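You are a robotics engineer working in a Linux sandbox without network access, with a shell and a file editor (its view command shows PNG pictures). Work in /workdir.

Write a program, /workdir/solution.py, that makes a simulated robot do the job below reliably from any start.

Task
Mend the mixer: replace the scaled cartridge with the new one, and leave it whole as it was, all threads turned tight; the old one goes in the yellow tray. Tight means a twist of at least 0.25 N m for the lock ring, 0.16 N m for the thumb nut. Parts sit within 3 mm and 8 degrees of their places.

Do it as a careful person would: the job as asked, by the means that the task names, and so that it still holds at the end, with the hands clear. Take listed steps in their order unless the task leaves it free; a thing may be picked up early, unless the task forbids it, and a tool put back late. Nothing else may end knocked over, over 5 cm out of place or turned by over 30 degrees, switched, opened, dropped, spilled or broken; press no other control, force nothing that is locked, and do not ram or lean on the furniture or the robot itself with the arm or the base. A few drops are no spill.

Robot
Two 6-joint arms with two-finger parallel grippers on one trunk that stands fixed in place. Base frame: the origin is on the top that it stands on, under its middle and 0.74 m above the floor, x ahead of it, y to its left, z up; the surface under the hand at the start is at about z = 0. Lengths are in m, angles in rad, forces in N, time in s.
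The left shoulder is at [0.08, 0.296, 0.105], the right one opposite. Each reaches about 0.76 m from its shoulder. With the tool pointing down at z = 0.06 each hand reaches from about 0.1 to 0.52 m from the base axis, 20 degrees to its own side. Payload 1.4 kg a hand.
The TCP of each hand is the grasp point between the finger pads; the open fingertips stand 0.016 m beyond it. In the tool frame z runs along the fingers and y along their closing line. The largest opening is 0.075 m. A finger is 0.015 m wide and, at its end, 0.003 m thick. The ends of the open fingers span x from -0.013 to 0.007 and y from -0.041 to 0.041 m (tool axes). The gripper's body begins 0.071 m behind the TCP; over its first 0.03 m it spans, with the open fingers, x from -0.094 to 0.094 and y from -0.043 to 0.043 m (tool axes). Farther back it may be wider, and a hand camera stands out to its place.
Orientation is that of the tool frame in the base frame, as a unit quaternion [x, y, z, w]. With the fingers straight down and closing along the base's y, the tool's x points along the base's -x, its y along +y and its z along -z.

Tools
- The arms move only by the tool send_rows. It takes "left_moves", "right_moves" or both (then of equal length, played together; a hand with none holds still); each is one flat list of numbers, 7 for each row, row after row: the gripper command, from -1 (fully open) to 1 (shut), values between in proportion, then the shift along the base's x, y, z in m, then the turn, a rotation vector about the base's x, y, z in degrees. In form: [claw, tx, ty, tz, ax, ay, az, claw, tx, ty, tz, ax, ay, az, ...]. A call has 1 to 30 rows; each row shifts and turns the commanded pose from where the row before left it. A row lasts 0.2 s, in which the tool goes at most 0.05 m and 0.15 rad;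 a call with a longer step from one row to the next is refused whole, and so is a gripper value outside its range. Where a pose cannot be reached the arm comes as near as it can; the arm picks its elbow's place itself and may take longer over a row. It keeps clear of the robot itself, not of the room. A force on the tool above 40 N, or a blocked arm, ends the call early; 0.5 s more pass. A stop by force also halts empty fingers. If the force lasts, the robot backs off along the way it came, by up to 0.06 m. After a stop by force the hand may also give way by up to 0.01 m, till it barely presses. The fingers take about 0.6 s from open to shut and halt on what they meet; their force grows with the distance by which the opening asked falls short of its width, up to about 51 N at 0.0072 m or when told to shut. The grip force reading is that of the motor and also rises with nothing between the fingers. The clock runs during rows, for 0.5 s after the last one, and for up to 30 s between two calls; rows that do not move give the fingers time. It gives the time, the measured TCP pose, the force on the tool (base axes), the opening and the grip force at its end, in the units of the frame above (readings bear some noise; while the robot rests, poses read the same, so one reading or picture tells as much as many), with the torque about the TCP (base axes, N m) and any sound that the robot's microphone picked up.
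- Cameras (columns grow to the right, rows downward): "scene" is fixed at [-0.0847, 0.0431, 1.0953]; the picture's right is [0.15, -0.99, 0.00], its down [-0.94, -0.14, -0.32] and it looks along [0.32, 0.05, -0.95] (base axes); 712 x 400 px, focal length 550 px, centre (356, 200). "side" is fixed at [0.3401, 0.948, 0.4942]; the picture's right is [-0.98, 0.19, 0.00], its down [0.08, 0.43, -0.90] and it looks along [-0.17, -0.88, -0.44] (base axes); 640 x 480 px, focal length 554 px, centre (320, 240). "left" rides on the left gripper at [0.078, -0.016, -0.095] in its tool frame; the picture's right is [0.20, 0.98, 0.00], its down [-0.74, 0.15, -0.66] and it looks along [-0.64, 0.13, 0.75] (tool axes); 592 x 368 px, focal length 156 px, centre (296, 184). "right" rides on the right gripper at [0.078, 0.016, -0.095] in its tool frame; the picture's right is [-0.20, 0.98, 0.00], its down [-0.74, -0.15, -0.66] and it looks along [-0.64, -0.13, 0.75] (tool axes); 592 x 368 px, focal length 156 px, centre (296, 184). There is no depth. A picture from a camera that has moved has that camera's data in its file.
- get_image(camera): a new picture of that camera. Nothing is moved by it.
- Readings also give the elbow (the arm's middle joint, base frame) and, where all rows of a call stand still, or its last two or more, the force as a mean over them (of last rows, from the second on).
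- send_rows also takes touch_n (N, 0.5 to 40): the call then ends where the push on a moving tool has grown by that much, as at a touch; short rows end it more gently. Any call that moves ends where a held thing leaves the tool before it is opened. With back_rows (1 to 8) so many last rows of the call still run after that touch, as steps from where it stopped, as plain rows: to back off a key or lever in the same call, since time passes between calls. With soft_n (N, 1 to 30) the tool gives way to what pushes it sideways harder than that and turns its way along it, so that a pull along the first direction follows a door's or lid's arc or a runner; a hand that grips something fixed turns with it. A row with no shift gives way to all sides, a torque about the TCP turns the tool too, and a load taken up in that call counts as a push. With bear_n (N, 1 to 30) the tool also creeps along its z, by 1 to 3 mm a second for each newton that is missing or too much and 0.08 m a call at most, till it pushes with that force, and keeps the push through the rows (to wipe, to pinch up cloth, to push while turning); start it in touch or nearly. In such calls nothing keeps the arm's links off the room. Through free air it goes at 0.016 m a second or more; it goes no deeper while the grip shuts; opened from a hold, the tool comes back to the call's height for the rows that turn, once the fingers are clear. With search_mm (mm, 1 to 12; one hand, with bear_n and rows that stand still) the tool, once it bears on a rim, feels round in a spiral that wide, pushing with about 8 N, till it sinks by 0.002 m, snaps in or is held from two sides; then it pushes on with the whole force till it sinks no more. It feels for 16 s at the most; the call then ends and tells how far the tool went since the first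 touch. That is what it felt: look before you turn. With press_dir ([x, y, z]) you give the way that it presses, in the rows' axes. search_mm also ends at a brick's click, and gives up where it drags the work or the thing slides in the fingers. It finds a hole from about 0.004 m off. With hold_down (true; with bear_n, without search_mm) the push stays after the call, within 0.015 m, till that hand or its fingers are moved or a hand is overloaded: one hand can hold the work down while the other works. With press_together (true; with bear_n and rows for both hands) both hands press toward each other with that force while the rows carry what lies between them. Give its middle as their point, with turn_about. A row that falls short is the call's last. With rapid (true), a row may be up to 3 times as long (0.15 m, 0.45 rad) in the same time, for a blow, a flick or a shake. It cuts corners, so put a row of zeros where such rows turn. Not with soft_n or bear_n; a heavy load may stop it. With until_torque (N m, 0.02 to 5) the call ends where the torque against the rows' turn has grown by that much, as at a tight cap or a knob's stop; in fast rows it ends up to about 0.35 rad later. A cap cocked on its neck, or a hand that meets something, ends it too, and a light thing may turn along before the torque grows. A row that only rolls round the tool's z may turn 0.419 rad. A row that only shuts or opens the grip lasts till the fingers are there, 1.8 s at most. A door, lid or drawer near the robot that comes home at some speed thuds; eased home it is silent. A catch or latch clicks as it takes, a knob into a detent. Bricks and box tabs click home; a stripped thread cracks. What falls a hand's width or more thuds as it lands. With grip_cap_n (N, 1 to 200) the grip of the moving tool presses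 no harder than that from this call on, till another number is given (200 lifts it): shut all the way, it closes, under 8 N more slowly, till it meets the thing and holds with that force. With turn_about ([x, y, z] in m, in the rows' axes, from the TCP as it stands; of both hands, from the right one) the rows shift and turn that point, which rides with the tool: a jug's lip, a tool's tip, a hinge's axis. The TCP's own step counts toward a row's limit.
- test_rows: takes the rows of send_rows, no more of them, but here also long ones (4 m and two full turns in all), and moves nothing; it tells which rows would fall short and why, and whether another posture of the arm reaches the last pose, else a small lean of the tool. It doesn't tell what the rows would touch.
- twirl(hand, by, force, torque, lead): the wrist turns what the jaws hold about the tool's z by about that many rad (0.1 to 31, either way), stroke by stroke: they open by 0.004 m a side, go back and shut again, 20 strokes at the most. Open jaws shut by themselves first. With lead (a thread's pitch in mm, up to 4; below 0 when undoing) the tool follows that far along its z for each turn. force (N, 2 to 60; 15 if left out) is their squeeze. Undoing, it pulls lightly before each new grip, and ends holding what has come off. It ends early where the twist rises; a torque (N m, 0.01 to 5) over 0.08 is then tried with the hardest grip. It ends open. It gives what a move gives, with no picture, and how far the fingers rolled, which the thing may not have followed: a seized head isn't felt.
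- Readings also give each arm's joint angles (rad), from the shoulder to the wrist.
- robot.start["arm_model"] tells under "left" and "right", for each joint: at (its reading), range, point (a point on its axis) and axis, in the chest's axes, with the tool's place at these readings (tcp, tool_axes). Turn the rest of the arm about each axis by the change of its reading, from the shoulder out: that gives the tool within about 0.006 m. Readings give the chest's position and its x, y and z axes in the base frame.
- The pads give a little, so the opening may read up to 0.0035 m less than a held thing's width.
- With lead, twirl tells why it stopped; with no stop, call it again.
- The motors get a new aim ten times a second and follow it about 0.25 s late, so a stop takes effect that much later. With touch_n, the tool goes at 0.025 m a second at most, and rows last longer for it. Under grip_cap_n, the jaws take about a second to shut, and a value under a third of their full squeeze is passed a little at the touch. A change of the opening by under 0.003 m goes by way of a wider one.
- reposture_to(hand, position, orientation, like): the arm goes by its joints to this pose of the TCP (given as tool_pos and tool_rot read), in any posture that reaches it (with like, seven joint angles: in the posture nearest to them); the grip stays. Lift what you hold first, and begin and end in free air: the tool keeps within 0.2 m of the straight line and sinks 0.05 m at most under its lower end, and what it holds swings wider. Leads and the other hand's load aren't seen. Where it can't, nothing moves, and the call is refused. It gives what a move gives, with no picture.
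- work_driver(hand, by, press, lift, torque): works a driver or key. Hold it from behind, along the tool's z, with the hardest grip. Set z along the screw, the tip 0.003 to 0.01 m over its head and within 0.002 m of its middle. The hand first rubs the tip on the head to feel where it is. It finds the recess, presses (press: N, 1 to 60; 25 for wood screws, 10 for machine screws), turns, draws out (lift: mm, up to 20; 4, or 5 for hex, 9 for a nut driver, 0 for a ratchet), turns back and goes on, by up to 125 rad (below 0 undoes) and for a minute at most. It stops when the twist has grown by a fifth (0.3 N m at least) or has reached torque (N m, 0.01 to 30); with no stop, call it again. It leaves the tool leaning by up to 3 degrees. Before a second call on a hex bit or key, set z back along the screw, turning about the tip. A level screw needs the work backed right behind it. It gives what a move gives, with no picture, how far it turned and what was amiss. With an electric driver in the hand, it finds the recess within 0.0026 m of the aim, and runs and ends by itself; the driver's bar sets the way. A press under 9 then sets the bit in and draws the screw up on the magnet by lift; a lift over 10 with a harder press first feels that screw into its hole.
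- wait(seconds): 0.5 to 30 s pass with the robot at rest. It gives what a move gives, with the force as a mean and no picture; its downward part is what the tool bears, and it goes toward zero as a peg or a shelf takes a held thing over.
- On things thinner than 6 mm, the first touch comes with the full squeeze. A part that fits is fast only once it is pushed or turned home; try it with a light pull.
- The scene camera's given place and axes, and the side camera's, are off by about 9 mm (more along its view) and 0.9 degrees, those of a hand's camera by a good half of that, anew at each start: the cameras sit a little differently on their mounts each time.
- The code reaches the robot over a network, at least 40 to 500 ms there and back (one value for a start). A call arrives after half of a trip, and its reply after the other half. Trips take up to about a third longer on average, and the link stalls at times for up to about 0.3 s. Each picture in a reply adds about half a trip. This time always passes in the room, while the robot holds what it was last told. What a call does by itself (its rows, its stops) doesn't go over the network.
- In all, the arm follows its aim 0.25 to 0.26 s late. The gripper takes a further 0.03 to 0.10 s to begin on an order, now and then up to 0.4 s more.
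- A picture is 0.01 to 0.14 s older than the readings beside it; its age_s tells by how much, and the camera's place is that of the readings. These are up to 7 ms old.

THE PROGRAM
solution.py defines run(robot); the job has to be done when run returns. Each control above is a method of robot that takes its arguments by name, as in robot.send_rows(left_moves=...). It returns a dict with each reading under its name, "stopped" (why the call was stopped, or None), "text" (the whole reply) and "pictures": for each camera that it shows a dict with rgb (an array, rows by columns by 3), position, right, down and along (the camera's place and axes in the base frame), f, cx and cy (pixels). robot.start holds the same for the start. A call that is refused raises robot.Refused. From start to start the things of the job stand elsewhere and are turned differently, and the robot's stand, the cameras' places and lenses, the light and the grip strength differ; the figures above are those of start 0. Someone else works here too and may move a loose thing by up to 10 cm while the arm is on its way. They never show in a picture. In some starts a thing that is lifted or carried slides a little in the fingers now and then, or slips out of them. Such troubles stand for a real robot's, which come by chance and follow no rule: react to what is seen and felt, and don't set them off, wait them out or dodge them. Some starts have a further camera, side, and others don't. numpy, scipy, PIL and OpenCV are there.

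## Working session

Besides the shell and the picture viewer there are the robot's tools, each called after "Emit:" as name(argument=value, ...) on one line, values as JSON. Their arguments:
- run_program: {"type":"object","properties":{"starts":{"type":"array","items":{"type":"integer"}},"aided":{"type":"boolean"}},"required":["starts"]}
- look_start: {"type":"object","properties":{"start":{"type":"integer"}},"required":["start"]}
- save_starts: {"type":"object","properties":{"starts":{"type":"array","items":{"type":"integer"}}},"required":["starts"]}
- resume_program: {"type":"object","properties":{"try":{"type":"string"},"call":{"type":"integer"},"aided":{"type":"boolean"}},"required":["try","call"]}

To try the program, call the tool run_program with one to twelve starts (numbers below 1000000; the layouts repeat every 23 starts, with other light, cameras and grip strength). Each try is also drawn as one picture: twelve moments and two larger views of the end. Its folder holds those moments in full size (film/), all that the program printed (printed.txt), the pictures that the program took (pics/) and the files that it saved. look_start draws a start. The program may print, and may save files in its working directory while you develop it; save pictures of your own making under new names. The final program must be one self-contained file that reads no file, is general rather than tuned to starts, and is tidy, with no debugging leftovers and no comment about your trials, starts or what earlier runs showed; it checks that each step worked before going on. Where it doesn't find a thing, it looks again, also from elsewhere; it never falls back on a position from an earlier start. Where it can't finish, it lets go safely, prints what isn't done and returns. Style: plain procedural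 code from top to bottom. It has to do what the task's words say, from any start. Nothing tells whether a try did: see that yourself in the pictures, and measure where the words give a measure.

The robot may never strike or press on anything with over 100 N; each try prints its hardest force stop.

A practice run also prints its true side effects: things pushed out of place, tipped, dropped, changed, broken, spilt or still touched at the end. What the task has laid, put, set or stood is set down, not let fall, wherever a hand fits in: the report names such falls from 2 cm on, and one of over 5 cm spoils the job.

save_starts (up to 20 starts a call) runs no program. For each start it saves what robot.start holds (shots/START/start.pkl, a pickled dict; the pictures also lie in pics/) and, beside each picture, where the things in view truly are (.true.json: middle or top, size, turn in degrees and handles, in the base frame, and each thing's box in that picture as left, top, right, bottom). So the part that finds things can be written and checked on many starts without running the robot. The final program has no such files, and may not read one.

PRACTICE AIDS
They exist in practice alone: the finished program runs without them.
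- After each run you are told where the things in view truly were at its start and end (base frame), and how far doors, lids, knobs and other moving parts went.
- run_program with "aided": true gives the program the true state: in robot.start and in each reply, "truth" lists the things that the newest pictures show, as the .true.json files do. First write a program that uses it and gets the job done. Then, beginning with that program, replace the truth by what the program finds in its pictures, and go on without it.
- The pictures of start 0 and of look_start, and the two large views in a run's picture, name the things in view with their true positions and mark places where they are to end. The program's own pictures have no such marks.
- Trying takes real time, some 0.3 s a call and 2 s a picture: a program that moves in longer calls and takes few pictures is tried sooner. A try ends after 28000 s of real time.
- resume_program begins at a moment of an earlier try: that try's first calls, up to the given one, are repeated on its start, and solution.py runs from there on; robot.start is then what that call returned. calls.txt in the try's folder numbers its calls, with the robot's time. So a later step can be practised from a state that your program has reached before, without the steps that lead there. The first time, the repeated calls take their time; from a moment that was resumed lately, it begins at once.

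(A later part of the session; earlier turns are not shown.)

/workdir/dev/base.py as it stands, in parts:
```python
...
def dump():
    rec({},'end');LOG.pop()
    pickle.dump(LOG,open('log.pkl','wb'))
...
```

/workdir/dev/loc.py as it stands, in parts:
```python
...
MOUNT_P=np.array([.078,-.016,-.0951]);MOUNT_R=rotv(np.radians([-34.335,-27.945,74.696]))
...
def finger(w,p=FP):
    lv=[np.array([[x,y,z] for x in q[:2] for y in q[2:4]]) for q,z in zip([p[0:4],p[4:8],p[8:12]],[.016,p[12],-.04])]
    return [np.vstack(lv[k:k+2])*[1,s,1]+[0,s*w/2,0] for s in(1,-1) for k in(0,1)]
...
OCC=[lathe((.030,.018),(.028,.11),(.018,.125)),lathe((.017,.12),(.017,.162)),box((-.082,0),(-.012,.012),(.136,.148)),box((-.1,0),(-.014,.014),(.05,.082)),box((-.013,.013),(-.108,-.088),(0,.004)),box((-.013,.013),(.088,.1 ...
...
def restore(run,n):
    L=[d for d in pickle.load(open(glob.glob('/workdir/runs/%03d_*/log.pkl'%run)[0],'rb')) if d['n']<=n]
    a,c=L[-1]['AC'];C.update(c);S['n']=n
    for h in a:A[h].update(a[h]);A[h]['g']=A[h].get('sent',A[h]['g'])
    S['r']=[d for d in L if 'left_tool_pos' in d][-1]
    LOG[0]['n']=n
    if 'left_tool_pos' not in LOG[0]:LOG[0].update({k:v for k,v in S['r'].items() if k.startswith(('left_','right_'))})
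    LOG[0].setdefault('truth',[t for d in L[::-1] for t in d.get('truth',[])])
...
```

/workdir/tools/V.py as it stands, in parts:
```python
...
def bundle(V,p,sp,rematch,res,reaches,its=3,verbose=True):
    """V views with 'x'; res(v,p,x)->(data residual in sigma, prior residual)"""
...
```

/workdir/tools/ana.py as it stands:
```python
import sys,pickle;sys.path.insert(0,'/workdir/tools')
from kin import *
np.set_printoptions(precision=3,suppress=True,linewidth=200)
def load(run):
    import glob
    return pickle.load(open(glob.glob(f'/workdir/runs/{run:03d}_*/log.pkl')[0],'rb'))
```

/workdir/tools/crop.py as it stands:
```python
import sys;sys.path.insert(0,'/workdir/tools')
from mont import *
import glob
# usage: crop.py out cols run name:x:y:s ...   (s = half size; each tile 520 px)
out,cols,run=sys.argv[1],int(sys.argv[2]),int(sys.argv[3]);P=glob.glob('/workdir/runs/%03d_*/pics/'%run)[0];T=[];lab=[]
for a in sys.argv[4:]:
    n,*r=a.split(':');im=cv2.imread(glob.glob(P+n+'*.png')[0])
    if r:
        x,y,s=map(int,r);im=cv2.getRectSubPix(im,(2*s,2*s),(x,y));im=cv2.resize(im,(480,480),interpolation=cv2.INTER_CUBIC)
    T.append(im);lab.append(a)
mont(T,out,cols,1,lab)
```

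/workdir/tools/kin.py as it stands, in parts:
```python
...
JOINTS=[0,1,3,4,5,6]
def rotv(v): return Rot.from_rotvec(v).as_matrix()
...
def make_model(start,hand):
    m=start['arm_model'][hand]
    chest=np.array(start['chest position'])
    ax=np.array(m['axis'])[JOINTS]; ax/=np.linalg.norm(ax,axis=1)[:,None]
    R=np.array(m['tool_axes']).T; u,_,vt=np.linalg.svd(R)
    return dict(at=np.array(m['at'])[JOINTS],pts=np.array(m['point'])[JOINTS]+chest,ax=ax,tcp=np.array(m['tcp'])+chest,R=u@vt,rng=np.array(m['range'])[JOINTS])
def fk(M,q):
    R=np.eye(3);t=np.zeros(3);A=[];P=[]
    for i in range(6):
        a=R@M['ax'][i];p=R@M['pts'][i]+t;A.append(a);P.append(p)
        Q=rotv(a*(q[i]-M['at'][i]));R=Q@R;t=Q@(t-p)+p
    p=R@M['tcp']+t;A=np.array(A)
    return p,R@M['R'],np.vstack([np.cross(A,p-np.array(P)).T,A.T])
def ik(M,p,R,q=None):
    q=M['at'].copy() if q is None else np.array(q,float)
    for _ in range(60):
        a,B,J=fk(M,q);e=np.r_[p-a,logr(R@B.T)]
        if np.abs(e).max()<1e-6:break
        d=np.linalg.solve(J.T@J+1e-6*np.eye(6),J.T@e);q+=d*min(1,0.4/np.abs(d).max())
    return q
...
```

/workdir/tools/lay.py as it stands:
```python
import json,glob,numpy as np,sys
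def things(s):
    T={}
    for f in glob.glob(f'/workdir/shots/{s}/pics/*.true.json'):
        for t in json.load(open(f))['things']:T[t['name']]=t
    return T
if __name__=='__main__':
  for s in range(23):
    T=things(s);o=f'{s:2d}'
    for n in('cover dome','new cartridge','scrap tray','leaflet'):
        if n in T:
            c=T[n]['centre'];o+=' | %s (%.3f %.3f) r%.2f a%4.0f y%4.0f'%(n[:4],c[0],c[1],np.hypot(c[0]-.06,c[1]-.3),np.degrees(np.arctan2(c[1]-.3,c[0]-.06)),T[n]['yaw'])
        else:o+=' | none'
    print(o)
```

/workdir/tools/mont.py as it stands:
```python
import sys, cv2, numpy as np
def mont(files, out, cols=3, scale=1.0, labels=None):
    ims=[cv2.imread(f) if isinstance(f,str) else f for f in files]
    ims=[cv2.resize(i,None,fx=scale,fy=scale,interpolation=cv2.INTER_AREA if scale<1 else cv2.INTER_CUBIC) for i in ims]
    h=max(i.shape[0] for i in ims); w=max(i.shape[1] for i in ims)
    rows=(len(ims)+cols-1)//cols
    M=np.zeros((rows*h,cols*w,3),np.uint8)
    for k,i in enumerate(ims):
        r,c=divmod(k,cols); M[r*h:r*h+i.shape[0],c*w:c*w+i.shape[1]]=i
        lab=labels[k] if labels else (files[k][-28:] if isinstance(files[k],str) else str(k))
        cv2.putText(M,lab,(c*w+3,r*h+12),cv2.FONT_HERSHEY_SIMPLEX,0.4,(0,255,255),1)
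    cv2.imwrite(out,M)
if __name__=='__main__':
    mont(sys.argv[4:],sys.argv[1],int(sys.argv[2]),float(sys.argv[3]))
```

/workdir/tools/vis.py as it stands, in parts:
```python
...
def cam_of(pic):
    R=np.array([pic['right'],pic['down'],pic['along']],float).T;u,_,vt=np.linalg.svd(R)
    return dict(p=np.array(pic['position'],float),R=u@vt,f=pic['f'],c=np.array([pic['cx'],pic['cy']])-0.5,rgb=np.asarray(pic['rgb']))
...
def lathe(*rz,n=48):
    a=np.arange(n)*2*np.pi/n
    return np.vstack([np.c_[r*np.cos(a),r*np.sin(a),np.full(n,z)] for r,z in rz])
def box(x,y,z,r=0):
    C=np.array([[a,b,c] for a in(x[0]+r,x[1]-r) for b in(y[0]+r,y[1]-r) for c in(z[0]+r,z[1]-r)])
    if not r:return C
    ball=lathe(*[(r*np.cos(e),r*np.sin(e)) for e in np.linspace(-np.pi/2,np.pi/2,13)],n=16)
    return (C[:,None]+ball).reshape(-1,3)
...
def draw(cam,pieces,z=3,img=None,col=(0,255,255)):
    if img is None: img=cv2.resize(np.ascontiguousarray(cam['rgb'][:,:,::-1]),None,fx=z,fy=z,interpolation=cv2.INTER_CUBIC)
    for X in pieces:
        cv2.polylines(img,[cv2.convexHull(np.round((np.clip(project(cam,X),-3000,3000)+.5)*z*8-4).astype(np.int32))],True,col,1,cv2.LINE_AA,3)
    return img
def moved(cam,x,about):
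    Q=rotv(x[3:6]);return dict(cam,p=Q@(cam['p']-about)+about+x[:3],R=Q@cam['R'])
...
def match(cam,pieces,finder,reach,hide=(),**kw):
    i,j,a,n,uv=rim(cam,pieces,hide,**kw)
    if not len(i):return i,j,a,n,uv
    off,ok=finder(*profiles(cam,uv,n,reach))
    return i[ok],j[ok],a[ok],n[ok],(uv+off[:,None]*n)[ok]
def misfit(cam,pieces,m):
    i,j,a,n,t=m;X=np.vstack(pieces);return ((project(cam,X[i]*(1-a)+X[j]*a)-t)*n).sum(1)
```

Emit:
run_program(starts=[20,1,19,10], aided=true)

```text
start 20: the program ran to its end; ended at 226 s after 103 calls; force stops 0; side effects: mt cartridge is still touched; picture: runs/013_start20/film.png
truly, at the start (base frame, m): new cartridge middle [0.191, -0.061, 0.043], turned -66.0 degrees; mixer handle middle [0.308, 0.15, 0.136], turned -90.0 degrees; cover dome middle [0.34, 0.15, 0.109], turned -90.0 degrees; thumb nut middle [0.34, 0.15, 0.154], turned -90.0 degrees; yellow tray top [0.356, -0.067, 0.004], turned -129.0 degrees; leaflet middle [0.569, 0.373, 0.133], turned -86.0 degrees; scrap tray middle [0.356, -0.067, 0.013], turned -129.0 degrees
truly, at the end (base frame, m): new cartridge middle [0.124, 0.558, 0.11], turned 1.0 degrees; mixer handle middle [0.308, 0.15, 0.136], turned -90.0 degrees; cover dome middle [0.34, 0.15, 0.109], turned -90.0 degrees; thumb nut middle [0.34, 0.15, 0.154], turned -90.0 degrees; yellow tray top [0.356, -0.067, 0.004], turned -129.0 degrees; scrap tray middle [0.356, -0.067, 0.013], turned -129.0 degrees
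0.0367 50.6  
S #82 G [-364.8  483.7  123.5] err [  0.3 -10.9   0.2] [ 0.6 -0.1 -1.5] F [ 2.9 -6.5 -4.4] Tz -0.06 w 0.0367 50.8  
S #83 G [-294.8  440.2   65.1] err [-1.2 -9.6 -1.1] [-1.2 -1.  -1.1] F [-1.1  5.8  0.7] Tz 0.05 w 0.0367 50.8  
S #84 G [-249.8  496.1   85.1] err [ 0.6 -9.7  1.5] [-0.8 -0.8 -1.5] F [-1.  -6.2 -2.8] Tz -0.05 w 0.0367 50.4  
S #85 G [-345.3  411.    82.4] err [  0.6 -11.5  -1.2] [ 0.3 -0.8 -1.7] F [-1.5  6.   1.1] Tz -0.1 w 0.0367 50.3  
S #86 G [-196.2  405.2   77.1] err [  0.1 -10.5  -1.4] [ 0.7 -0.3 -1.5] F [-2.  -4.7 -3.6] Tz -0.05 w 0.0367 50.9  
S #87 G [-280.9  478.8  101.6] err [-0.9 -9.9 -0.1] [ 1.2 -0.2 -1.1] F [ 0.5 -6.3 -3.4] Tz 0.05 w 0.0367 50.4  
S #88 G [-164.8  521.8  121.6] err [-0.7 -8.6  0.9] [-0.5 -1.3 -1.1] F [-3.1 -8.7 -4.8] Tz 0.06 w 0.0367 50.5  
S #89 G [-228.5  436.5   60.2] err [  0.6 -10.   -1.1] [-1.5 -1.1 -1. ] F [2.8 5.1 1. ] Tz 0.08 w 0.0367 50.6  
S #90 G [-305.2  428.5   76.4] err [-0.4 -9.  -0.3] [-0.5 -0.7 -1.2] F [-0.8  5.7  1.6] Tz 0.07 w 0.0367 50.5  
S #91 G [-345.9  385.3  126.8] err [-0.8 -8.6 -1.1] [ 0.4 -1.1 -1.6] F [ 2.4 -4.4 -4.6] Tz -0.07 w 0.0367 51.1  
S #92 G [-217.4  486.3   62.4] err [ -1.5 -10.    0.3] [-0.4 -1.2 -1.2] F [-1.2 -6.8 -2.6] Tz 0.0 w 0.0367 50.4  
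S #93 G [-197.5  373.2  103.5] err [-0.7 -6.7 -1.4] [ 0.  -1.3 -1.2] F [0.6 4.7 2. ] Tz -0.03 w 0.0367 50.7  
S #94 G [-337.2  482.9  107.3] err [-0.3 -8.9 -0.9] [-0.5 -1.4 -0.8] F [ 1.5 -6.7 -3.5] Tz 0.02 w 0.0367 50.5  
S #95 G [-133.6  503.   101.7] err [ -0.6 -11.   -1.5] [-0.3 -0.9 -1.9] F [-3.  -7.5 -3.6] Tz -0.01 w 0.0367 50.8  
S #96 G [-186.5  358.9  115.5] err [-1.7 -8.5  1.5] [ 1.  -0.5 -1.3] F [2.5 3.2 1.9] Tz -0.01 w 0.0367 50.5  
S #97 G [-184.5  427.1   70.2] err [-1.9 -8.8 -1.4] [-1.5 -0.4 -1.2] F [-2.4 -5.5 -3. ] Tz 0.06 w 0.0367 51.1  
S #98 G [-189.1  356.6   75.2] err [-1.5 -9.4 -0.1] [ 0.6 -0.5 -1.5] F [2.1 4.1 0.9] Tz -0.03 w 0.0367 50.6  
S #99 G [-361.6  489.8  113.1] err [  0.2 -10.   -0.6] [-1.3 -0.8 -1.2] F [ 2.2 -6.7 -4.1] Tz 0.05 w 0.0367 50.6  
S #100 G [-187.9  395.    67.4] err [ -2.2 -10.1  -0.1] [-1.1 -0.5 -1.6] F [0.7 5.3 1.5] Tz -0.01 w 0.0367 50.9  
S #101 G [-228.   354.2  120.3] err [ 0.8 -9.3  1.1] [-1.3 -0.4 -1.1] F [ 1.2 -0.6 -4. ] Tz 0.06 w 0.0367 50.2  
S #102 G [-234.7  476.7   72.2] err [-0.5 -7.2 -0.3] [-0.7 -0.6 -1.7] F [ 0.8 -6.3 -2.8] Tz -0.08 w 0.0367 51.1  
S #103 G [-201.6  411.1   97. ] err [ -1.2 -10.4  -0. ] [-1.5 -0.1 -1. ] F [0.4 4.5 2. ] Tz 0.06 w 0.0367 50.6

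start 1: the program ran to its end; ended at 232 s after 103 calls; force stops 0; side effects: mt cartridge is still touched; picture: runs/013_start1/film.png
truly, at the start (base frame, m): new cartridge middle [0.16, 0.007, 0.043], turned -179.0 degrees; mixer handle middle [0.308, 0.15, 0.136], turned -90.0 degrees; cover dome middle [0.34, 0.15, 0.109], turned -90.0 degrees; thumb nut middle [0.34, 0.15, 0.154], turned -90.0 degrees; yellow tray top [0.227, -0.153, 0.004], turned -1.0 degrees; scrap tray middle [0.227, -0.153, 0.013], turned -1.0 degrees; leaflet middle [0.63, 0.463, 0.133], turned -89.0 degrees
truly, at the end (base frame, m): new cartridge middle [0.116, 0.579, 0.106], turned -108.0 degrees; mixer handle middle [0.308, 0.15, 0.136], turned -90.0 degrees; cover dome middle [0.34, 0.15, 0.109], turned -90.0 degrees; thumb nut middle [0.34, 0.15, 0.154], turned -90.0 degrees; yellow tray top [0.227, -0.153, 0.004], turned -1.0 degrees; scrap tray middle [0.227, -0.153, 0.013], turned -1.0 degrees
-4.8 -5.6] Tz -0.01 w 0.0333 52.1  
S #82 G [-362.3  495.5  118.6] err [ 2.8  0.9 -4.7] [-1.8 -0.9 -1.2] F [ 2.7 -7.  -4.4] Tz -0.09 w 0.0333 51.4  
S #83 G [-292.7  450.1   58.4] err [ 0.8  0.3 -7.7] [-0.6  1.5 -0.1] F [-1.8  6.1  0.1] Tz 0.06 w 0.0333 51.8  
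S #84 G [-249.7  507.1   79.9] err [ 0.6  1.4 -3.7] [-0.1  1.4 -0.6] F [-1.3 -6.8 -2.9] Tz -0.06 w 0.0333 52.3  
S #85 G [-342.4  422.8   76.4] err [ 3.5  0.3 -7.2] [-2.2 -0.3 -1.3] F [-1.1  6.2  0.7] Tz -0.08 w 0.0333 52.0  
S #86 G [-194.6  414.6   71.7] err [ 1.7 -1.  -6.9] [-2.5 -0.  -1.3] F [-1.4 -2.6 -2.7] Tz -0.08 w 0.0333 52.1  
S #87 G [-279.9  490.8   97.9] err [ 0.1  2.  -3.8] [-1.5 -0.4 -0.8] F [ 1.3 -6.6 -2.9] Tz 0.05 w 0.0333 51.7  
S #88 G [-163.7  532.5  117.2] err [ 0.3  2.2 -3.5] [-0.3  1.5 -0.4] F [ -4.1 -10.6  -4.9] Tz 0.08 w 0.0333 52.4  
S #89 G [-226.5  447.4   53.1] err [ 2.6  1.  -8.2] [-0.8  1.3 -0.7] F [3.2 5.4 0.4] Tz 0.11 w 0.0333 51.8  
S #90 G [-304.6  438.9   70.4] err [ 0.2  1.4 -6.3] [-1.2  2.  -0.3] F [-0.2  6.   1.3] Tz 0.06 w 0.0333 51.7  
S #91 G [-342.7  394.9  121.6] err [ 2.4  1.  -6.3] [-2.1 -0.  -1.1] F [ 1.1 -0.3 -4.2] Tz -0.07 w 0.0333 52.2  
S #92 G [-215.9  499.3   58.6] err [-0.   3.  -3.5] [-0.4  1.8 -0.4] F [-1.5 -7.1 -1.7] Tz 0.07 w 0.0333 52.2  
S #93 G [-195.9  381.4   99.2] err [ 0.8  1.5 -5.7] [-1.8  1.  -0.8] F [0.1 4.6 1.2] Tz -0.07 w 0.0333 52.2  
S #94 G [-335.2  492.9  103.9] err [ 1.7  1.1 -4.2] [-0.5  1.7 -0.4] F [ 1.2 -6.9 -3. ] Tz 0.07 w 0.0333 52.1  
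S #95 G [-131.3  511.4   99.4] err [ 1.6 -2.6 -3.8] [-1.4  1.4 -1. ] F [-3.5 -7.7 -3.3] Tz -0.03 w 0.0333 52.0  
S #96 G [-184.3  367.9  107.4] err [ 0.5  0.4 -6.6] [-2.   0.5 -1.4] F [2.1 3.8 1.4] Tz -0.04 w 0.0333 52.2  
S #97 G [-183.1  437.3   65.9] err [-0.6  1.4 -5.6] [ 0.2  1.9 -0.1] F [-1.   0.5  2.1] Tz 0.04 w 0.0333 51.7  
S #98 G [-186.6  366.4   69.4] err [ 0.9  0.3 -6. ] [-2.2  0.1 -1. ] F [3.  4.8 0.8] Tz -0.06 w 0.0333 52.3  
S #99 G [-360.1  500.8  109.8] err [ 1.7  0.9 -4. ] [ 0.2  1.8 -0.2] F [ 1.9 -7.3 -3.6] Tz 0.06 w 0.0333 52.1  
S #100 G [-184.6  404.4   60.4] err [ 1.1 -0.7 -7. ] [ 0.1  2.  -0.9] F [0.8 5.4 0.7] Tz -0.03 w 0.0333 52.2  
S #101 G [-226.3  364.2  114.1] err [ 2.5  0.6 -5.2] [ 0.9  1.1 -0.4] F [ 1.3 -0.9 -4.1] Tz 0.03 w 0.0333 51.8  
S #102 G [-233.8  484.7   66.3] err [ 0.3  0.7 -6.2] [ 0.6  2.  -0.6] F [ 0.6 -6.  -2.9] Tz -0.07 w 0.0333 51.6  
S #103 G [-201.   422.2   91.2] err [-0.6  0.7 -5.8] [ 0.8  1.1 -0.3] F [0.3 4.6 1.8] Tz 0.03 w 0.0333 51.9

start 19: the program ran to its end; ended at 243 s after 103 calls; force stops 0; side effects: mt cartridge is still touched; picture: runs/013_start19/film.png
truly, at the start (base frame, m): new cartridge middle [0.188, -0.01, 0.043], turned 117.0 degrees; mixer handle middle [0.308, 0.15, 0.136], turned -90.0 degrees; cover dome middle [0.34, 0.15, 0.109], turned -90.0 degrees; thumb nut middle [0.34, 0.15, 0.154], turned -90.0 degrees; yellow tray top [0.26, -0.167, 0.004], turned -58.0 degrees; scrap tray middle [0.26, -0.167, 0.013], turned -58.0 degrees; leaflet middle [0.607, 0.407, 0.133], turned -79.0 degrees
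truly, at the end (base frame, m): new cartridge middle [0.11, 0.558, 0.116], turned -177.0 degrees; mixer handle middle [0.308, 0.15, 0.136], turned -90.0 degrees; cover dome middle [0.34, 0.15, 0.109], turned -90.0 degrees; thumb nut middle [0.34, 0.15, 0.154], turned -90.0 degrees; yellow tray top [0.26, -0.167, 0.004], turned -58.0 degrees; scrap tray middle [0.26, -0.167, 0.013], turned -58.0 degrees
 [ -2.6 -20.7   1.3] [ 1.8  0.5 -1.9] F [ 3.  -6.6 -4.2] Tz -0.03 w 0.0361 50.0  
S #83 G [-299.6  430.6   67.8] err [ -6.  -19.2   1.6] [-1.4 -2.  -0.9] F [-0.7 -0.2  2.1] Tz 0.09 w 0.0361 49.9  
S #84 G [-254.   488.3   84.8] err [ -3.6 -17.5   1.2] [-1.8 -2.3 -1.8] F [-0.7 -6.3 -2.8] Tz -0.08 w 0.0361 50.0  
S #85 G [-350.3  403.9   84.5] err [ -4.4 -18.6   0.9] [ 2.3 -0.9 -1.5] F [-1.1  5.5  1. ] Tz -0.07 w 0.0361 49.6  
S #86 G [-201.4  397.8   78.9] err [ -5.1 -17.8   0.4] [ 2.3 -0.4 -1.5] F [-2.2 -5.  -3.9] Tz -0.04 w 0.0361 49.3  
S #87 G [-284.5  470.7  102.3] err [ -4.4 -18.    0.6] [ 2.6  0.2 -0.9] F [ 1.  -6.2 -3.5] Tz -0.01 w 0.0361 50.4  
S #88 G [-169.5  511.3  122.9] err [ -5.5 -19.    2.3] [-0.5 -2.7 -0.6] F [-3.1 -9.1 -5. ] Tz 0.09 w 0.0361 49.5  
S #89 G [-232.6  426.8   61.3] err [ -3.5 -19.6  -0. ] [-1.8 -3.  -0.9] F [2.5 5.4 0.6] Tz 0.08 w 0.0361 50.1  
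S #90 G [-309.8  415.7   75.1] err [ -5.  -21.8  -1.7] [-1.1 -2.4 -1.5] F [-0.5  4.3  0.5] Tz 0.09 w 0.0361 50.0  
S #91 G [-348.4  375.7  127. ] err [ -3.2 -18.2  -1. ] [ 1.5 -1.5 -1.8] F [ 2.  -3.6 -4.8] Tz -0.09 w 0.0361 49.9  
S #92 G [-220.9  474.8   63.1] err [ -5.1 -21.4   1. ] [-0.  -2.3 -0.7] F [-1.4 -7.1 -2.3] Tz 0.06 w 0.0361 49.4  
S #93 G [-200.9  361.8  106.2] err [ -4.1 -18.1   1.3] [ 0.7 -2.7 -1.4] F [-0.   4.9  1.8] Tz -0.05 w 0.0361 49.3  
S #94 G [-340.6  472.1  110. ] err [ -3.7 -19.7   1.8] [-0.3 -2.8 -0.8] F [ 1.8 -6.8 -3.6] Tz 0.07 w 0.0361 50.2  
S #95 G [-137.3  494.1  105. ] err [ -4.3 -19.9   1.8] [ 0.6 -2.6 -1.9] F [-3.1 -7.4 -3.7] Tz -0.07 w 0.0361 49.8  
S #96 G [-189.6  349.9  116.8] err [ -4.8 -17.5   2.8] [ 2.8 -0.6 -1.5] F [2.2 3.6 2. ] Tz -0.06 w 0.0361 49.8  
S #97 G [-188.   417.1   71.4] err [ -5.5 -18.8  -0.1] [-2.4 -1.4 -1.1] F [-2.6 -5.8 -3.1] Tz 0.07 w 0.0361 49.3  
S #98 G [-192.8  348.3   78. ] err [ -5.2 -17.7   2.6] [ 2.3 -1.  -1.4] F [1.4 4.6 1.8] Tz -0.05 w 0.0361 49.6  
S #99 G [-364.9  480.4  114.7] err [ -3.  -19.5   0.9] [-2.  -2.3 -0.9] F [ 2.8 -6.5 -4.2] Tz 0.11 w 0.0361 49.6  
S #100 G [-190.8  386.7   68.4] err [ -5.  -18.5   0.9] [-1.8 -2.1 -1.9] F [-0.   5.7  1.3] Tz -0.04 w 0.0361 49.4  
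S #101 G [-230.2  344.4  120.3] err [ -1.3 -19.1   1. ] [-2.9 -1.6 -1.5] F [ 0.8 -1.1 -4.4] Tz 0.04 w 0.0361 50.4  
S #102 G [-238.1  466.1   72.9] err [ -4.  -17.8   0.4] [-1.7 -1.6 -1.8] F [ 0.6 -6.4 -2.8] Tz -0.08 w 0.0361 49.4  
S #103 G [-204.7  402.8   97.7] err [ -4.3 -18.7   0.6] [-3.  -1.2 -1.2] F [0.4 5.  1.8] Tz 0.05 w 0.0361 49.7

start 10: the program ran to its end; ended at 238 s after 103 calls; force stops 0; side effects: mt cartridge is still touched; picture: runs/013_start10/film.png
truly, at the start (base frame, m): new cartridge middle [0.154, 0.024, 0.043], turned -135.0 degrees; mixer handle middle [0.258, 0.2, 0.136], turned -90.0 degrees; cover dome middle [0.29, 0.2, 0.109], turned -90.0 degrees; thumb nut middle [0.29, 0.2, 0.154], turned -90.0 degrees; yellow tray top [0.307, -0.107, 0.004], turned -69.0 degrees; leaflet middle [0.604, 0.383, 0.133], turned -88.0 degrees; scrap tray middle [0.307, -0.107, 0.013], turned -69.0 degrees
truly, at the end (base frame, m): new cartridge middle [0.131, 0.558, 0.114], turned -65.0 degrees; mixer handle middle [0.258, 0.2, 0.136], turned -90.0 degrees; cover dome middle [0.29, 0.2, 0.109], turned -90.0 degrees; thumb nut middle [0.29, 0.2, 0.154], turned -90.0 degrees; yellow tray top [0.307, -0.107, 0.004], turned -69.0 degrees; scrap tray middle [0.307, -0.107, 0.013], turned -69.0 degrees
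 0.0334 53.4  
S #82 G [-314.8  432.7  124.3] err [  0.3 -11.9   1. ] [ 0.4 -0.1 -1.9] F [ 2.6 -6.1 -4.4] Tz -0.11 w 0.0334 53.6  
S #83 G [-245.1  388.9   67.8] err [ -1.5 -10.8   1.6] [-1.6 -0.8 -0.7] F [-1.6  5.2  0.9] Tz 0.06 w 0.0334 53.3  
S #84 G [-200.6  447.6   86.5] err [-0.2 -8.2  2.9] [-0.9 -0.8 -1.4] F [-1.4 -6.3 -2.6] Tz -0.08 w 0.0334 54.0  
S #85 G [-297.1  364.1   85.9] err [-1.2 -8.3  2.2] [ 0.9 -0.6 -1.5] F [-1.2  5.7  1.5] Tz -0.05 w 0.0334 53.8  
S #86 G [-149.5  355.8   78.6] err [-3.2 -9.8  0.1] [ 0.5 -0.5 -1.4] F [-1.8 -5.1 -4. ] Tz -0.06 w 0.0334 53.9  
S #87 G [-231.3  431.2  104. ] err [-1.2 -7.5  2.3] [ 1.1 -0.2 -0.7] F [ 0.9 -6.1 -2.9] Tz -0.02 w 0.0334 53.7  
S #88 G [-115.2  471.2  124.7] err [-1.2 -9.2  4.1] [-0.8 -1.3 -0.5] F [-3.7 -9.3 -5.2] Tz 0.08 w 0.0334 53.6  
S #89 G [-181.2  388.1   63.4] err [-2.1 -8.4  2.1] [-1.4 -1.  -0.8] F [2.9 4.9 0.6] Tz 0.06 w 0.0334 53.5  
S #90 G [-256.   377.2   78.9] err [ -1.3 -10.3   2.2] [-0.5 -1.2 -1.3] F [-0.2  5.5  1.6] Tz 0.06 w 0.0334 53.9  
S #91 G [-295.7  334.2  128.6] err [-0.5 -9.6  0.7] [-0.  -1.2 -1.9] F [ 2.2 -3.7 -4.6] Tz -0.09 w 0.0334 53.8  
S #92 G [-166.7  438.3   65.3] err [-0.8 -8.   3.2] [-0.1 -1.3 -0.9] F [-1.7 -6.6 -2.6] Tz 0.07 w 0.0334 53.6  
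S #93 G [-149.9  321.3  107.5] err [-3.1 -8.6  2.5] [-0.4 -1.5 -1.3] F [0.2 4.3 1.8] Tz -0.07 w 0.0334 53.6  
S #94 G [-287.8  432.4  111.2] err [-0.9 -9.4  3.1] [-0.9 -1.4 -0.6] F [ 1.3 -7.  -3.4] Tz 0.06 w 0.0335 53.1  
S #95 G [-84.  453.9 106.4] err [ -1.  -10.1   3.2] [-0.  -1.3 -1.9] F [-3.1 -7.2 -3.5] Tz -0.03 w 0.0335 52.9  
S #96 G [-136.3  306.6  117.8] err [ -1.5 -10.9   3.8] [ 0.9 -0.7 -1.4] F [2.5 3.2 2.2] Tz -0.09 w 0.0335 53.1  
S #97 G [-133.8  377.9   74.8] err [-1.3 -8.   3.3] [-1.2 -0.5 -1. ] F [-2.5 -5.1 -2.8] Tz 0.07 w 0.0335 53.0  
S #98 G [-140.1  306.2   78.9] err [-2.5 -9.9  3.6] [ 0.8 -0.5 -1.6] F [2.9 4.1 1.6] Tz -0.07 w 0.0335 53.6  
S #99 G [-310.4  438.9  117.6] err [  1.4 -10.9   3.9] [-1.3 -1.  -0.8] F [ 2.1 -6.7 -4.3] Tz 0.1 w 0.0335 53.4  
S #100 G [-137.6  344.4   72.2] err [ -1.9 -10.8   4.7] [-1.2 -0.7 -1.6] F [0.6 5.4 1. ] Tz -0.09 w 0.0335 53.3  
S #101 G [-180.6  302.7  123.2] err [ -1.7 -10.8   3.9] [-1.9 -0.5 -1. ] F [ 1.6 -1.5 -4.4] Tz 0.05 w 0.0335 53.0  
S #102 G [-185.4  426.6   76.1] err [-1.2 -7.3  3.6] [-0.6 -0.6 -1.7] F [ 0.8 -6.  -2.8] Tz -0.04 w 0.0335 52.8  
S #103 G [-153.2  361.4  101.4] err [ -2.8 -10.1   4.3] [-1.4 -0.3 -0.7] F [0.3 4.3 2.2] Tz 0.05 w 0.0335 53.2
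```

```bash
cd /workdir && grep -h -B1 -A2 STOP runs/013_start19/printed.txt | cut -c1-420; head -22 runs/013_start19/printed.txt | cut -c1-170; grep -c STOP runs/013_start*/printed.txt
```

```text
S #28 G [-241.1  -72.9  107.6] err [ 1.9  3.  -2.3] [0.7 0.2 0.4] F [ 2.4 -4.3  1.4] Tz 0.09 w 0.0362 50.5  
STOP S #29 G [-273.7 -165.    94.6] err [0. 0. 0.] [0. 0. 0.] F [ 1.5  7.2 -3. ] Tz -0.11 w 0.0362 51.0  ["left hand out of reach, approached as far as the arm can: row 4 (row 4: the arm would meet the robot's body; short by 0.005 m and 0.017 rad)"]
S #29 G [-273.7 -165.    94.6] err [ 2.2 17.1 -2.1] [2.7 0.2 1.4] F [ 1.5  7.2 -3. ] Tz -0.11 w 0.0362 51.0  ["left hand out of reach, approached as far as the arm can: row 4 (row 4: the arm would meet the robot's body; short by 0.005 m and 0.017 rad)"]
S #30 G [-234.4 -128.2  127.5] err [ -3.5 -17.8   0.3] [-2.3  0.6 -1.1] F [-1.4  0.7 -4.5] Tz 0.08 w 0.0362 50.9  
go #1 G [ 15.8 143.9 199.7] err [-1.5  0.5 -0.3] [ 0.   0.1 -0.1] F [4.4 1.6 4.2] Tz -0.07 w 0.0749 0.1  
go #2 G [-31.5  -0.1 198.3] err [-1.5 -0.1 -1.7] [-0.4  0.2 -0.1] F [-4.8  4.  -6.1] Tz -0.01 w 0.0749 0.0  
grip #3 G [-31.6  -0.2 198.4] err [-0.5  3.2 -2. ] [-0.2 -0.5  0. ] F [-4.4  3.7 -5.4] Tz -0.03 w 0.0749 0.0  
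grip #5 G [-31.5  -0.4 198.6] err [-0.4  3.  -1.8] [-0.2 -0.5  0. ] F [-4.3  3.5 -5.3] Tz -0.01 w 0.0297 0.1  
mount [-1.3683  4.2603  2.5146 -0.2069 -7.2496  3.0244]
grip #7 G [-31.4  -0.5 198.8] err [-0.3  2.9 -1.6] [-0.2 -0.5 -0. ] F [-4.6  3.4 -5.6] Tz -0.01 w 0.0751 0.1  
locate #8 [ 30.5 -22.7  -2.3 -26.5  22.6  14.3] 89 G [-30.1  -7.9 206.1] d [ 1.2 -7.3  7.3]
go #9 G [ -2.9   3.1 188.9] err [-2.9  3.1 -1.1] [ 0.7  0.4 -0.1] F [-6.4  2.1 -5.3] Tz 0.07 w 0.0751 0.0  
locate #10 [ 30.9 -22.2   0.9 -27.2  21.6  13.3] 88 G [ -3.3   3.1 187.9] d [-0.4 -0.1 -0.9]
go #11 G [-33.   20.5 210.8] err [0.2 2.7 0.8] [-0.1 -0.5 -0. ] F [ 3.8 -2.   3.9] Tz -0.05 w 0.0751 0.0  
swing #12 G [-175.9 -109.   209.2] err [-2.8 -0.2 -0.8] [-0.1  0.7 -0.5] F [-1.9  5.2 -5.6] Tz -0.05 w 0.0751 0.1  
go #13 G [-153.5 -157.3  120.5] err [-1.5  2.7  0.5] [ 0.2 -0.1  0.7] F [-3.8  6.6 -4.2] Tz 0.04 w 0.0751 0.1  
go #15 G [-153.  -159.7   60.9] err [-1.   0.3  0.9] [-0.1 -0.1  0.2] F [-1.2 -0.8  2.6] Tz 0.07 w 0.0751 0.0  
go #17 G [-153.4 -160.5   29.4] err [-1.4 -0.5  1.4] [-0.1 -0.1  0. ] F [-0.7 -0.7  2.6] Tz 0.07 w 0.0751 0.0  
grip #19 G [-153.4 -159.8   28.3] err [-3.1 -3.9  8.1] [-1.  -0.1  0.1] F [-0.7 -1.5  3.5] Tz 0.03 w 0.0364 50.8  
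go #20 G [-151.9 -159.1   97. ] err [ 0.1  0.9 -3. ] [0.7 0.4 0.1] F [-0.8  0.5 -3.5] Tz -0.01 w 0.0364 50.8  
S #22 G [-153.5 -159.8   99.5] err [-1.5  0.2 -0.5] [ 0.  -0.1 -0.3] F [-2.8  6.5 -3.4] Tz -0.04 w 0.0364 50.3  
S #23 G [-210.8 -282.    74.2] err [-0.8 -0.   2.7] [-3.   0.   0.6] F [-1.3  9.8 -3.3] Tz 0.05 w 0.0364 50.7  
S #24 G [-202.  -138.4  101.7] err [ 0.3  3.7 -2.2] [ 0.9 -0.  -0.2] F [ 1.2 -4.9  2.1] Tz -0.06 w 0.0364 51.2  ['the left forearm leant on something, up to 4 N']
S #25 G [-240.3 -241.4   83.6] err [-1.4  3.6 -0.6] [0.  0.5 0.3] F [-0.3  8.7 -3.6] Tz 0.03 w 0.0364 51.0  
S #26 G [-263.2 -112.2  117.1] err [-0.2  2.8 -2.9] [ 0.6  0.2 -0.2] F [ 0.2 -5.4  1.9] Tz -0.08 w 0.0362 50.7  
S #27 G [-168.6 -208.9  101.1] err [-2.   5.  -2.2] [ 0.3  0.5 -0.2] F [-2.4  7.  -3.9] Tz -0.1 w 0.0362 51.0  
runs/013_start1/printed.txt:1
runs/013_start10/printed.txt:1
runs/013_start19/printed.txt:1
runs/013_start20/printed.txt:1
```

```bash
cd /workdir && cat > dev/km.py <<'E'
import sys;sys.path.insert(0,'/workdir/tools')
from V import *
def data(s,run=13):
    L=pickle.load(open(f'/workdir/runs/{run:03d}_start{s}/log.pkl','rb'));M=make_model(L[0],'left');out=[]
    for d in L:
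        if d['tag']=='S':
            t=[t for t in d['truth'] if t['name']=='new cartridge'][0]
            p=np.array(d['left_tool_pos']);R=Rot.from_quat(d['left_tool_rot']).as_matrix();q=ik(M,p,R,np.array(d['left_joint angles'])[JOINTS])
            out.append((q,np.array(t['centre']),t['yaw'],t['tilt'],np.clip(d['aim']-q,-.03,.03)))
    return L,M,out
def grav(M,q):
    p,R,J=fk(M,q);return J[2]
def model(M,q,z,lag=0):
    dq=z[0:6]+z[18:24]*(q-[.0,.3,1.5,1.,1.57,0])+z[24:30]*grav(M,q)
    p,R,_=fk(M,q+dq);Q=rotv(z[6:9]);b=np.array([.06,.3,0])
    return Q@(p-b)+b+z[9:12],Q@R
def res(z,M,dat):
    o=[]
    for q,c,yaw,tilt,lag in dat:
        p,R=model(M,q,z);B=R@rotv(z[15:18])@np.diag([-1.,1,-1])
        o.append(np.r_[(p+R@z[12:15]-c)*1000,(np.degrees(np.arccos(B[2,2]))-tilt),((np.degrees(np.arctan2(B[1,0],B[0,0]))-yaw+z[30]*57.3+180)%360-180)*.3])
    return np.array(o)
if __name__=='__main__':
  for s in(20,1,19,10):
    L,M,dat=data(s);print('START',s,len(dat))
    for name,free in(('off',[]),('off+tilt',[6,7]),('off+tilt+shift',[6,7,9,10,11]),('off+scale',range(18,24)),('off+grav',range(25,28)),('all',[6,7,9,10,11,*range(18,24),25,26,27])):
        idx=list(range(6))+list(free)+[12,13,14,15,16,30];sd=np.r_[[.03]*6,[.03]*3,[.01]*3,.005,.002,.02,.05,.05,.05,[.03]*6,[.1]*6,10]
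        def full(x):
            z=np.zeros(31);z[idx]=x;return z
        x0=np.zeros(len(idx));x0[-1]=((-res(np.zeros(31),M,dat[:1])[0,4]/.3))/57.3
        o=least_squares(lambda x:np.r_[res(full(x),M,dat).ravel()/.5,x/sd[idx]],x0,loss='soft_l1',f_scale=3)
        z=full(o.x);print('%-15s'%name,res(z,M,dat).std(0).round(2),'off',(z[:6]*1000).round(0),'ext',(z[list(free)]*1000).round(0),'hold',(z[12:17]*1000).round(0))
E
python3 dev/km.py
```

```text
START 20 67
off             [3.55 2.05 3.52 1.11 0.43] off [ 11.   8.  18. -34.   3. -35.] ext [] hold [ -1.   2. -15.  12.  15.]
off+tilt        [1.26 1.26 1.53 0.66 0.46] off [  1.  13.  40. -60.  -1. -37.] ext [  2. -42.] hold [ -2.   2. -18.  20.  38.]
off+tilt+shift  [0.95 0.56 0.4  0.42 0.45] off [  3.  22.  12. -33.   4. -45.] ext [ -2. -31.  -3.  -4.   0.] hold [ -1.   3. -14.  22.  27.]
off+scale       [2.69 2.68 2.38 1.16 0.68] off [  2.   6.   8. -39.  -4. -36.] ext [ 15.  48.  37.  52. -14.   4.] hold [ -1.   2. -12.   7.  22.]
off+grav        [3.74 2.96 3.18 1.33 0.43] off [ 11. -63.  96. -63.   4. -33.] ext [-133.  208. -462.] hold [  0.   2. -13.   0.  41.]
all             [0.95 0.51 0.36 0.38 0.43] off [  3.  27.  13. -37.   5. -45.] ext [ -3. -30.  -3.  -4.   4.  -1.   9.  -1.  -3.  -4.   6.  25. -17. -53.] hold [ -1.   3. -11.  23.  28.]
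START 1 67
off             [1.62 1.67 2.74 0.66 0.23] off [ 15.   9. -18. -37.  29.  11.] ext [] hold [  3.   0. -12.   8.  -1.]
off+tilt        [3.51 1.07 4.57 1.61 0.3 ] off [ 11.  13.  -5. -52.  26.  12.] ext [ -3. -67.] hold [  3.  -0. -10.   9.  37.]
off+tilt+shift  [0.89 0.49 0.42 0.39 0.25] off [  9.  15.   3. -59.  26.  10.] ext [ -4. -19. -12.  -0.  -0.] hold [  1.   0. -17.   8.   4.]
off+scale       [3.73 3.88 1.99 0.7  0.78] off [  7.  -3. -42. -12.  20.  19.] ext [ 32.  46.  32.  40. -28.   2.] hold [ 3. -0. -2.  2.  2.]
off+grav        [6.35 4.78 2.81 1.02 0.23] off [ 29. -57.  34. -19.  31.   9.] ext [-123.  261. -773.] hold [ 7.  0. -2.  5. 22.]
all             [0.88 0.42 0.38 0.36 0.23] off [ 10.  12.   6. -59.  27.  10.] ext [ -4. -18. -13.  -0.   1.  -0.   6.  -0.  -8.  -1.  -4.   2.   6. -59.] hold [  2.   0. -14.   8.   9.]
START 19 67
off             [6.45 2.85 3.04 0.86 0.13] off [ 29.  17. -11. -40.  22.  -1.] ext [] hold [  2.  -0. -15.  -6. -19.]
off+tilt        [3.47 1.25 3.96 1.58 0.19] off [  9.  18.  10. -64.  14.   0.] ext [  6. -67.] hold [  2.   0. -16.  14.  22.]
off+tilt+shift  [0.85 0.44 0.38 0.44 0.13] off [ -1.  23.   5. -60.   6.  -6.] ext [  1. -27. -11.  -2.   1.] hold [  1.   1. -17.  -4.  -7.]
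off+scale       [4.74 3.38 2.   0.79 0.72] off [ -1.   3. -24. -35.  -1.   3.] ext [ 33.  52.  34.  39. -12.   3.] hold [  2.   0.  -7. -25.  -5.]
off+grav        [8.28 4.72 2.7  1.25 0.16] off [ 31. -82.  80. -62.  23.   7.] ext [-179.  285. -706.] hold [  5.  -1.  -8. -18.  18.]
all             [0.82 0.38 0.32 0.38 0.12] off [ -1.  25.  -7. -56.   6.  -5.] ext [  1. -26. -11.  -2.   4.  -0.  13.  -3. -14. -14.  -2.  32. -50. -26.] hold [  2.   1. -12.  -4.  -1.]
START 10 67
off             [1.29 0.73 1.89 0.5  0.37] off [ -4.   8.  -2.   2. -22. -25.] ext [] hold [ -3.   1. -11.   0.  -7.]
off+tilt        [1.   0.59 0.72 0.41 0.37] off [ -7.  11.   5.  -6. -25. -26.] ext [  1. -14.] hold [ -3.   1. -12.   3.  -2.]
off+tilt+shift  [0.88 0.52 0.59 0.42 0.37] off [ -6.  13.  -2.   1. -23. -27.] ext [  0. -17.   1.  -1.  -3.] hold [ -3.   1. -13.   6.  -2.]
off+scale       [1.29 1.05 1.3  0.55 0.38] off [ -6.   1.   9. -17. -25. -25.] ext [ 2. 24. 13. 22.  4.  2.] hold [ -3.   1. -11.  -4.   4.]
off+grav        [1.1  0.88 1.61 0.59 0.35] off [ -4. -29.  43. -19. -22. -23.] ext [ -72.  104. -221.] hold [ -3.   1. -11.  -0.   7.]
all             [0.86 0.47 0.56 0.38 0.35] off [ -5.  12.   4. -10. -21. -26.] ext [ -0. -16.   0.  -1.   3.  -1.   8.  -2.  -1. -11.   3.  16. -22. -92.] hold [-3.  1. -9.  7.  1.]
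```

```bash
cd /workdir
cat > dev/plate4.py <<'E'
import sys;sys.path.insert(0,'/workdir/tools');sys.path.insert(0,'/workdir/dev')
from V import *
import km
S={};exec(open('dev/loc.py').read().split('def toolcam')[0])
def plate(p): return box((p[0],p[1]),(-p[2],p[2]),(p[3],p[4]),p[5])
ST=[]
for s in(20,1,19,10):
    L,M,dat=km.data(s);m=[d['m'] for d in L if d.get('m') is not None][0];mount=[d['mount'] for d in L if 'mount' in d][-1]
    views=[]
    for d in L[1:]:
        if d.get('pictures',{}).get('left') and fk(M,d['q'])[0][2]>.18:
            views.append(dict(c=dict(cam_of(d['pictures']['left']),p=MOUNT_P,R=MOUNT_R),q=d['q'],w=d['state']['left_gripper_width'],held=d['n']>20))
    idx=list(range(6))+[6,7,9,10,11,25,26,27,12,13,14,15,16,30];sd=np.r_[[.03]*6,[.03]*3,[.01]*3,.005,.002,.02,.05,.05,.05,[.03]*6,[.01]*6,10]
    def full(x,idx=idx):
        z=np.zeros(31);z[idx]=x;return z
    x0=np.zeros(len(idx));x0[-1]=((-km.res(np.zeros(31),M,dat[:1])[0,4]/.3))/57.3
    o=least_squares(lambda x:np.r_[(km.res(full(x),M,dat)/[.8,.45,.4,.4,.3]).ravel(),x/sd[idx]],x0,loss='soft_l1',f_scale=3)
    ST.append(dict(M=M,m=m,mount=mount,views=views,x0=o.x,W=np.linalg.cholesky(o.jac.T@o.jac).T,full=full,x=np.r_[o.x,mount,np.zeros(len(views))]))
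    print(s,len(views),mount*1000)
def cam(st,x,k):
    v=st['views'][k];n=len(st['x0']);p,R=km.model(st['M'],v['q']+np.eye(6)[0]*x[n+6+k],st['full'](x[:n]));c=moved(v['c'],x[n:n+6],MOUNT_P)
    return dict(c,p=p+R@c['p'],R=R@c['R']),p,R
def rematch(st,P,reach):
    for k,v in enumerate(st['views']):
        c,p,R=cam(st,st['x'],k);occ=[o+st['m'] for o in OCC]+[F@R.T+p for F in finger(v['w'])]
        if v['held']:occ.append(lathe((.021,.045),(.021,-.02),(.008,-.06))@R.T+p)
        v['e']=match(c,[plate(P)+st['m']],edge_white,reach,occ)
def res(st,P,x,reach):
    X=plate(P)+st['m'];n=len(st['x0'])
    return np.concatenate([(misfit(cam(st,x,k)[0],[X],v['e'])+P[9]*1000)/(.12*reach+.1) for k,v in enumerate(st['views'])]),np.r_[st['W']@(x[:n]-st['x0']),(x[n:n+6]-st['mount']-np.r_[P[6:9],0,0,0])/[.0005,.0005,.0005,.004,.004,.004],x[n+6:]/.003]
P=bundle(ST,np.array([-.0502,.054,.0846,.0048,.026,.007,0,0,0,0]),np.array([.01]*9+[.0003]),rematch,res,(10,6,3,2,1.5,1.5),its=2)
ims=[]
for st in ST:
    n=len(st['x0']);print('mount',st['x'][n:n+6]*1000,'d',(st['x'][n:n+6]-st['mount'])*1000);print(' kin',st['x'][:n]*1000);print(' was',st['x0']*1000);print(' bl',st['x'][n+6:]*1000)
pickle.dump((P,[st['x'] for st in ST]),open('v/plate4.pkl','wb'))
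st=ST[0]
for k in range(1,len(st['views']),2):
    im=draw(cam(st,st['x'],k)[0],[plate(P)+st['m'],lathe((.0125,.146),(.0125,.162))+st['m']],2)
    for u in st['views'][k]['e'][4]:cv2.circle(im,tuple(((u+.5)*2).astype(int)),1,(0,0,255),-1)
    ims.append(im[:400,150:1050])
mont(ims[:8],'v/a.png',2,1)
E
time python3 dev/plate4.py
```

```text
20 19 [ 0.483  1.355  7.089 -3.96  11.051  9.947]
1 19 [ 3.409  0.514  6.363 -5.84   3.375  7.354]
19 19 [-1.368  4.26   2.515 -0.207 -7.25   3.024]
10 19 [0.192 3.071 2.522 8.215 4.921 3.982]
10 [-50.27  54.33  84.62   3.51  28.55   9.38  -2.49  -0.33  -4.96  -0.05] 5872 mad 0.23
6 [-50.09  54.28  84.5    5.16  27.56   7.56  -2.54  -0.    -5.17  -0.01] 5775 mad 0.23
3 [-50.05  54.27  84.47   5.84  28.15   7.32  -2.46  -0.1   -5.5   -0.03] 5824 mad 0.39
2 [-50.03  54.3   84.48   5.98  28.27   7.29  -2.37  -0.08  -5.51  -0.03] 5827 mad 0.5
1.5 [-50.01  54.31  84.48   6.04  28.33   7.27  -2.31  -0.06  -5.49  -0.03] 5827 mad 0.59
1.5 [-50.02  54.31  84.49   6.06  28.35   7.27  -2.33  -0.06  -5.53  -0.03] 5826 mad 0.59
sd [0.11 0.16 0.07 0.48 0.47 0.08 0.31 0.38 0.47 0.04]
mount [-2.566  1.919  1.628 -1.676 15.094  6.652] d [-3.049  0.564 -5.46   2.283  4.043 -3.295]
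 kin [   3.802    5.33    20.077  -41.377    5.072 -113.649   -3.007  -29.52    -2.986   -3.746    1.337  -30.673    2.294   -9.954   -0.818    0.215  -13.199   24.233   31.169   15.159]
 was [  3.318  13.656  15.762 -35.546   5.103 -64.998  -2.63  -30.7    -2.638  -3.607   1.38  -15.591   5.256 -19.413  -0.953   2.169 -12.938  23.415  28.855 -35.081]
 bl [-1.167 -2.438 -3.237  2.171  3.538  1.574 -1.23   0.072  2.964 -0.234  2.23   4.858 -1.122  3.966  3.863  0.097  4.91   8.704  1.056]
mount [ 0.949  0.208  0.234 -7.432  8.046  9.467] d [-2.46  -0.307 -6.129 -1.592  4.671  2.113]
 kin [   10.165    -1.607     9.094   -69.685    27.512    23.535    -4.259   -18.978   -12.178    -0.17      0.942   -26.979   -11.607   -69.359     1.568     0.77    -14.985     7.459    13.248
 -1910.582]
 was [   10.097     4.307     8.788   -63.021    27.257    24.132    -4.263   -18.391   -12.402    -0.138    -0.556   -21.06      7.703   -17.044     0.82      0.787   -16.419     7.8       7.962
 -1911.221]
 bl [-4.062 -3.359 -5.222 -1.871 -0.497  3.665 -2.007 -1.21   1.652 -3.317 -0.062  2.569 -2.747 -0.277  2.772 -3.313  0.242  5.069 -1.755]
mount [-3.576  4.436 -2.649  0.103 -2.175  1.487] d [-2.208  0.176 -5.164  0.31   5.075 -1.537]
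 kin [   -0.465     4.081    12.987   -69.534     6.846   -16.162     1.308   -25.67    -11.327    -2.049     2.886   -34.174    -2.445   -27.561     1.26      0.036   -15.121    -5.732     0.923
 -3099.43 ]
 was [   -0.471    10.828    10.112   -64.647     6.863    -4.977     1.243   -25.833   -11.331    -2.128     1.637   -23.235     1.377   -12.852     0.807     0.542   -16.389    -4.735    -2.716
 -3111.224]
 bl [-3.8   -3.954 -3.833  0.514  4.519  2.416 -2.095  1.471  4.367 -2.483  0.66   1.275 -1.118  1.157  3.869 -3.314 -1.581  7.547 -0.608]
mount [-1.4    2.403 -2.848  2.879  4.683  8.244] d [-1.592 -0.668 -5.371 -5.336 -0.238  4.262]
 kin [   -5.796     0.202     5.269    -8.445   -22.101   -60.017    -0.066   -15.646     0.735    -0.911    -0.327   -24.063    -7.3     -18.172    -2.875    -0.517   -11.692     5.384     2.168
 -1147.736]
 was [   -5.082     2.207     4.006    -4.411   -21.519   -49.782     0.154   -16.061     0.94     -0.804    -2.114   -19.963     4.221   -19.984    -3.074    -0.097   -12.644     5.976     1.815
 -1157.518]
 bl [-5.494 -2.573 -2.302  3.086  0.735  0.    -4.063 -1.683 -1.463 -1.239 -1.542  3.829 -3.017  0.769  2.462 -3.579  3.571  4.603 -0.729]
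real	0m54.791s
user	0m59.004s
sys	0m0.910s
```

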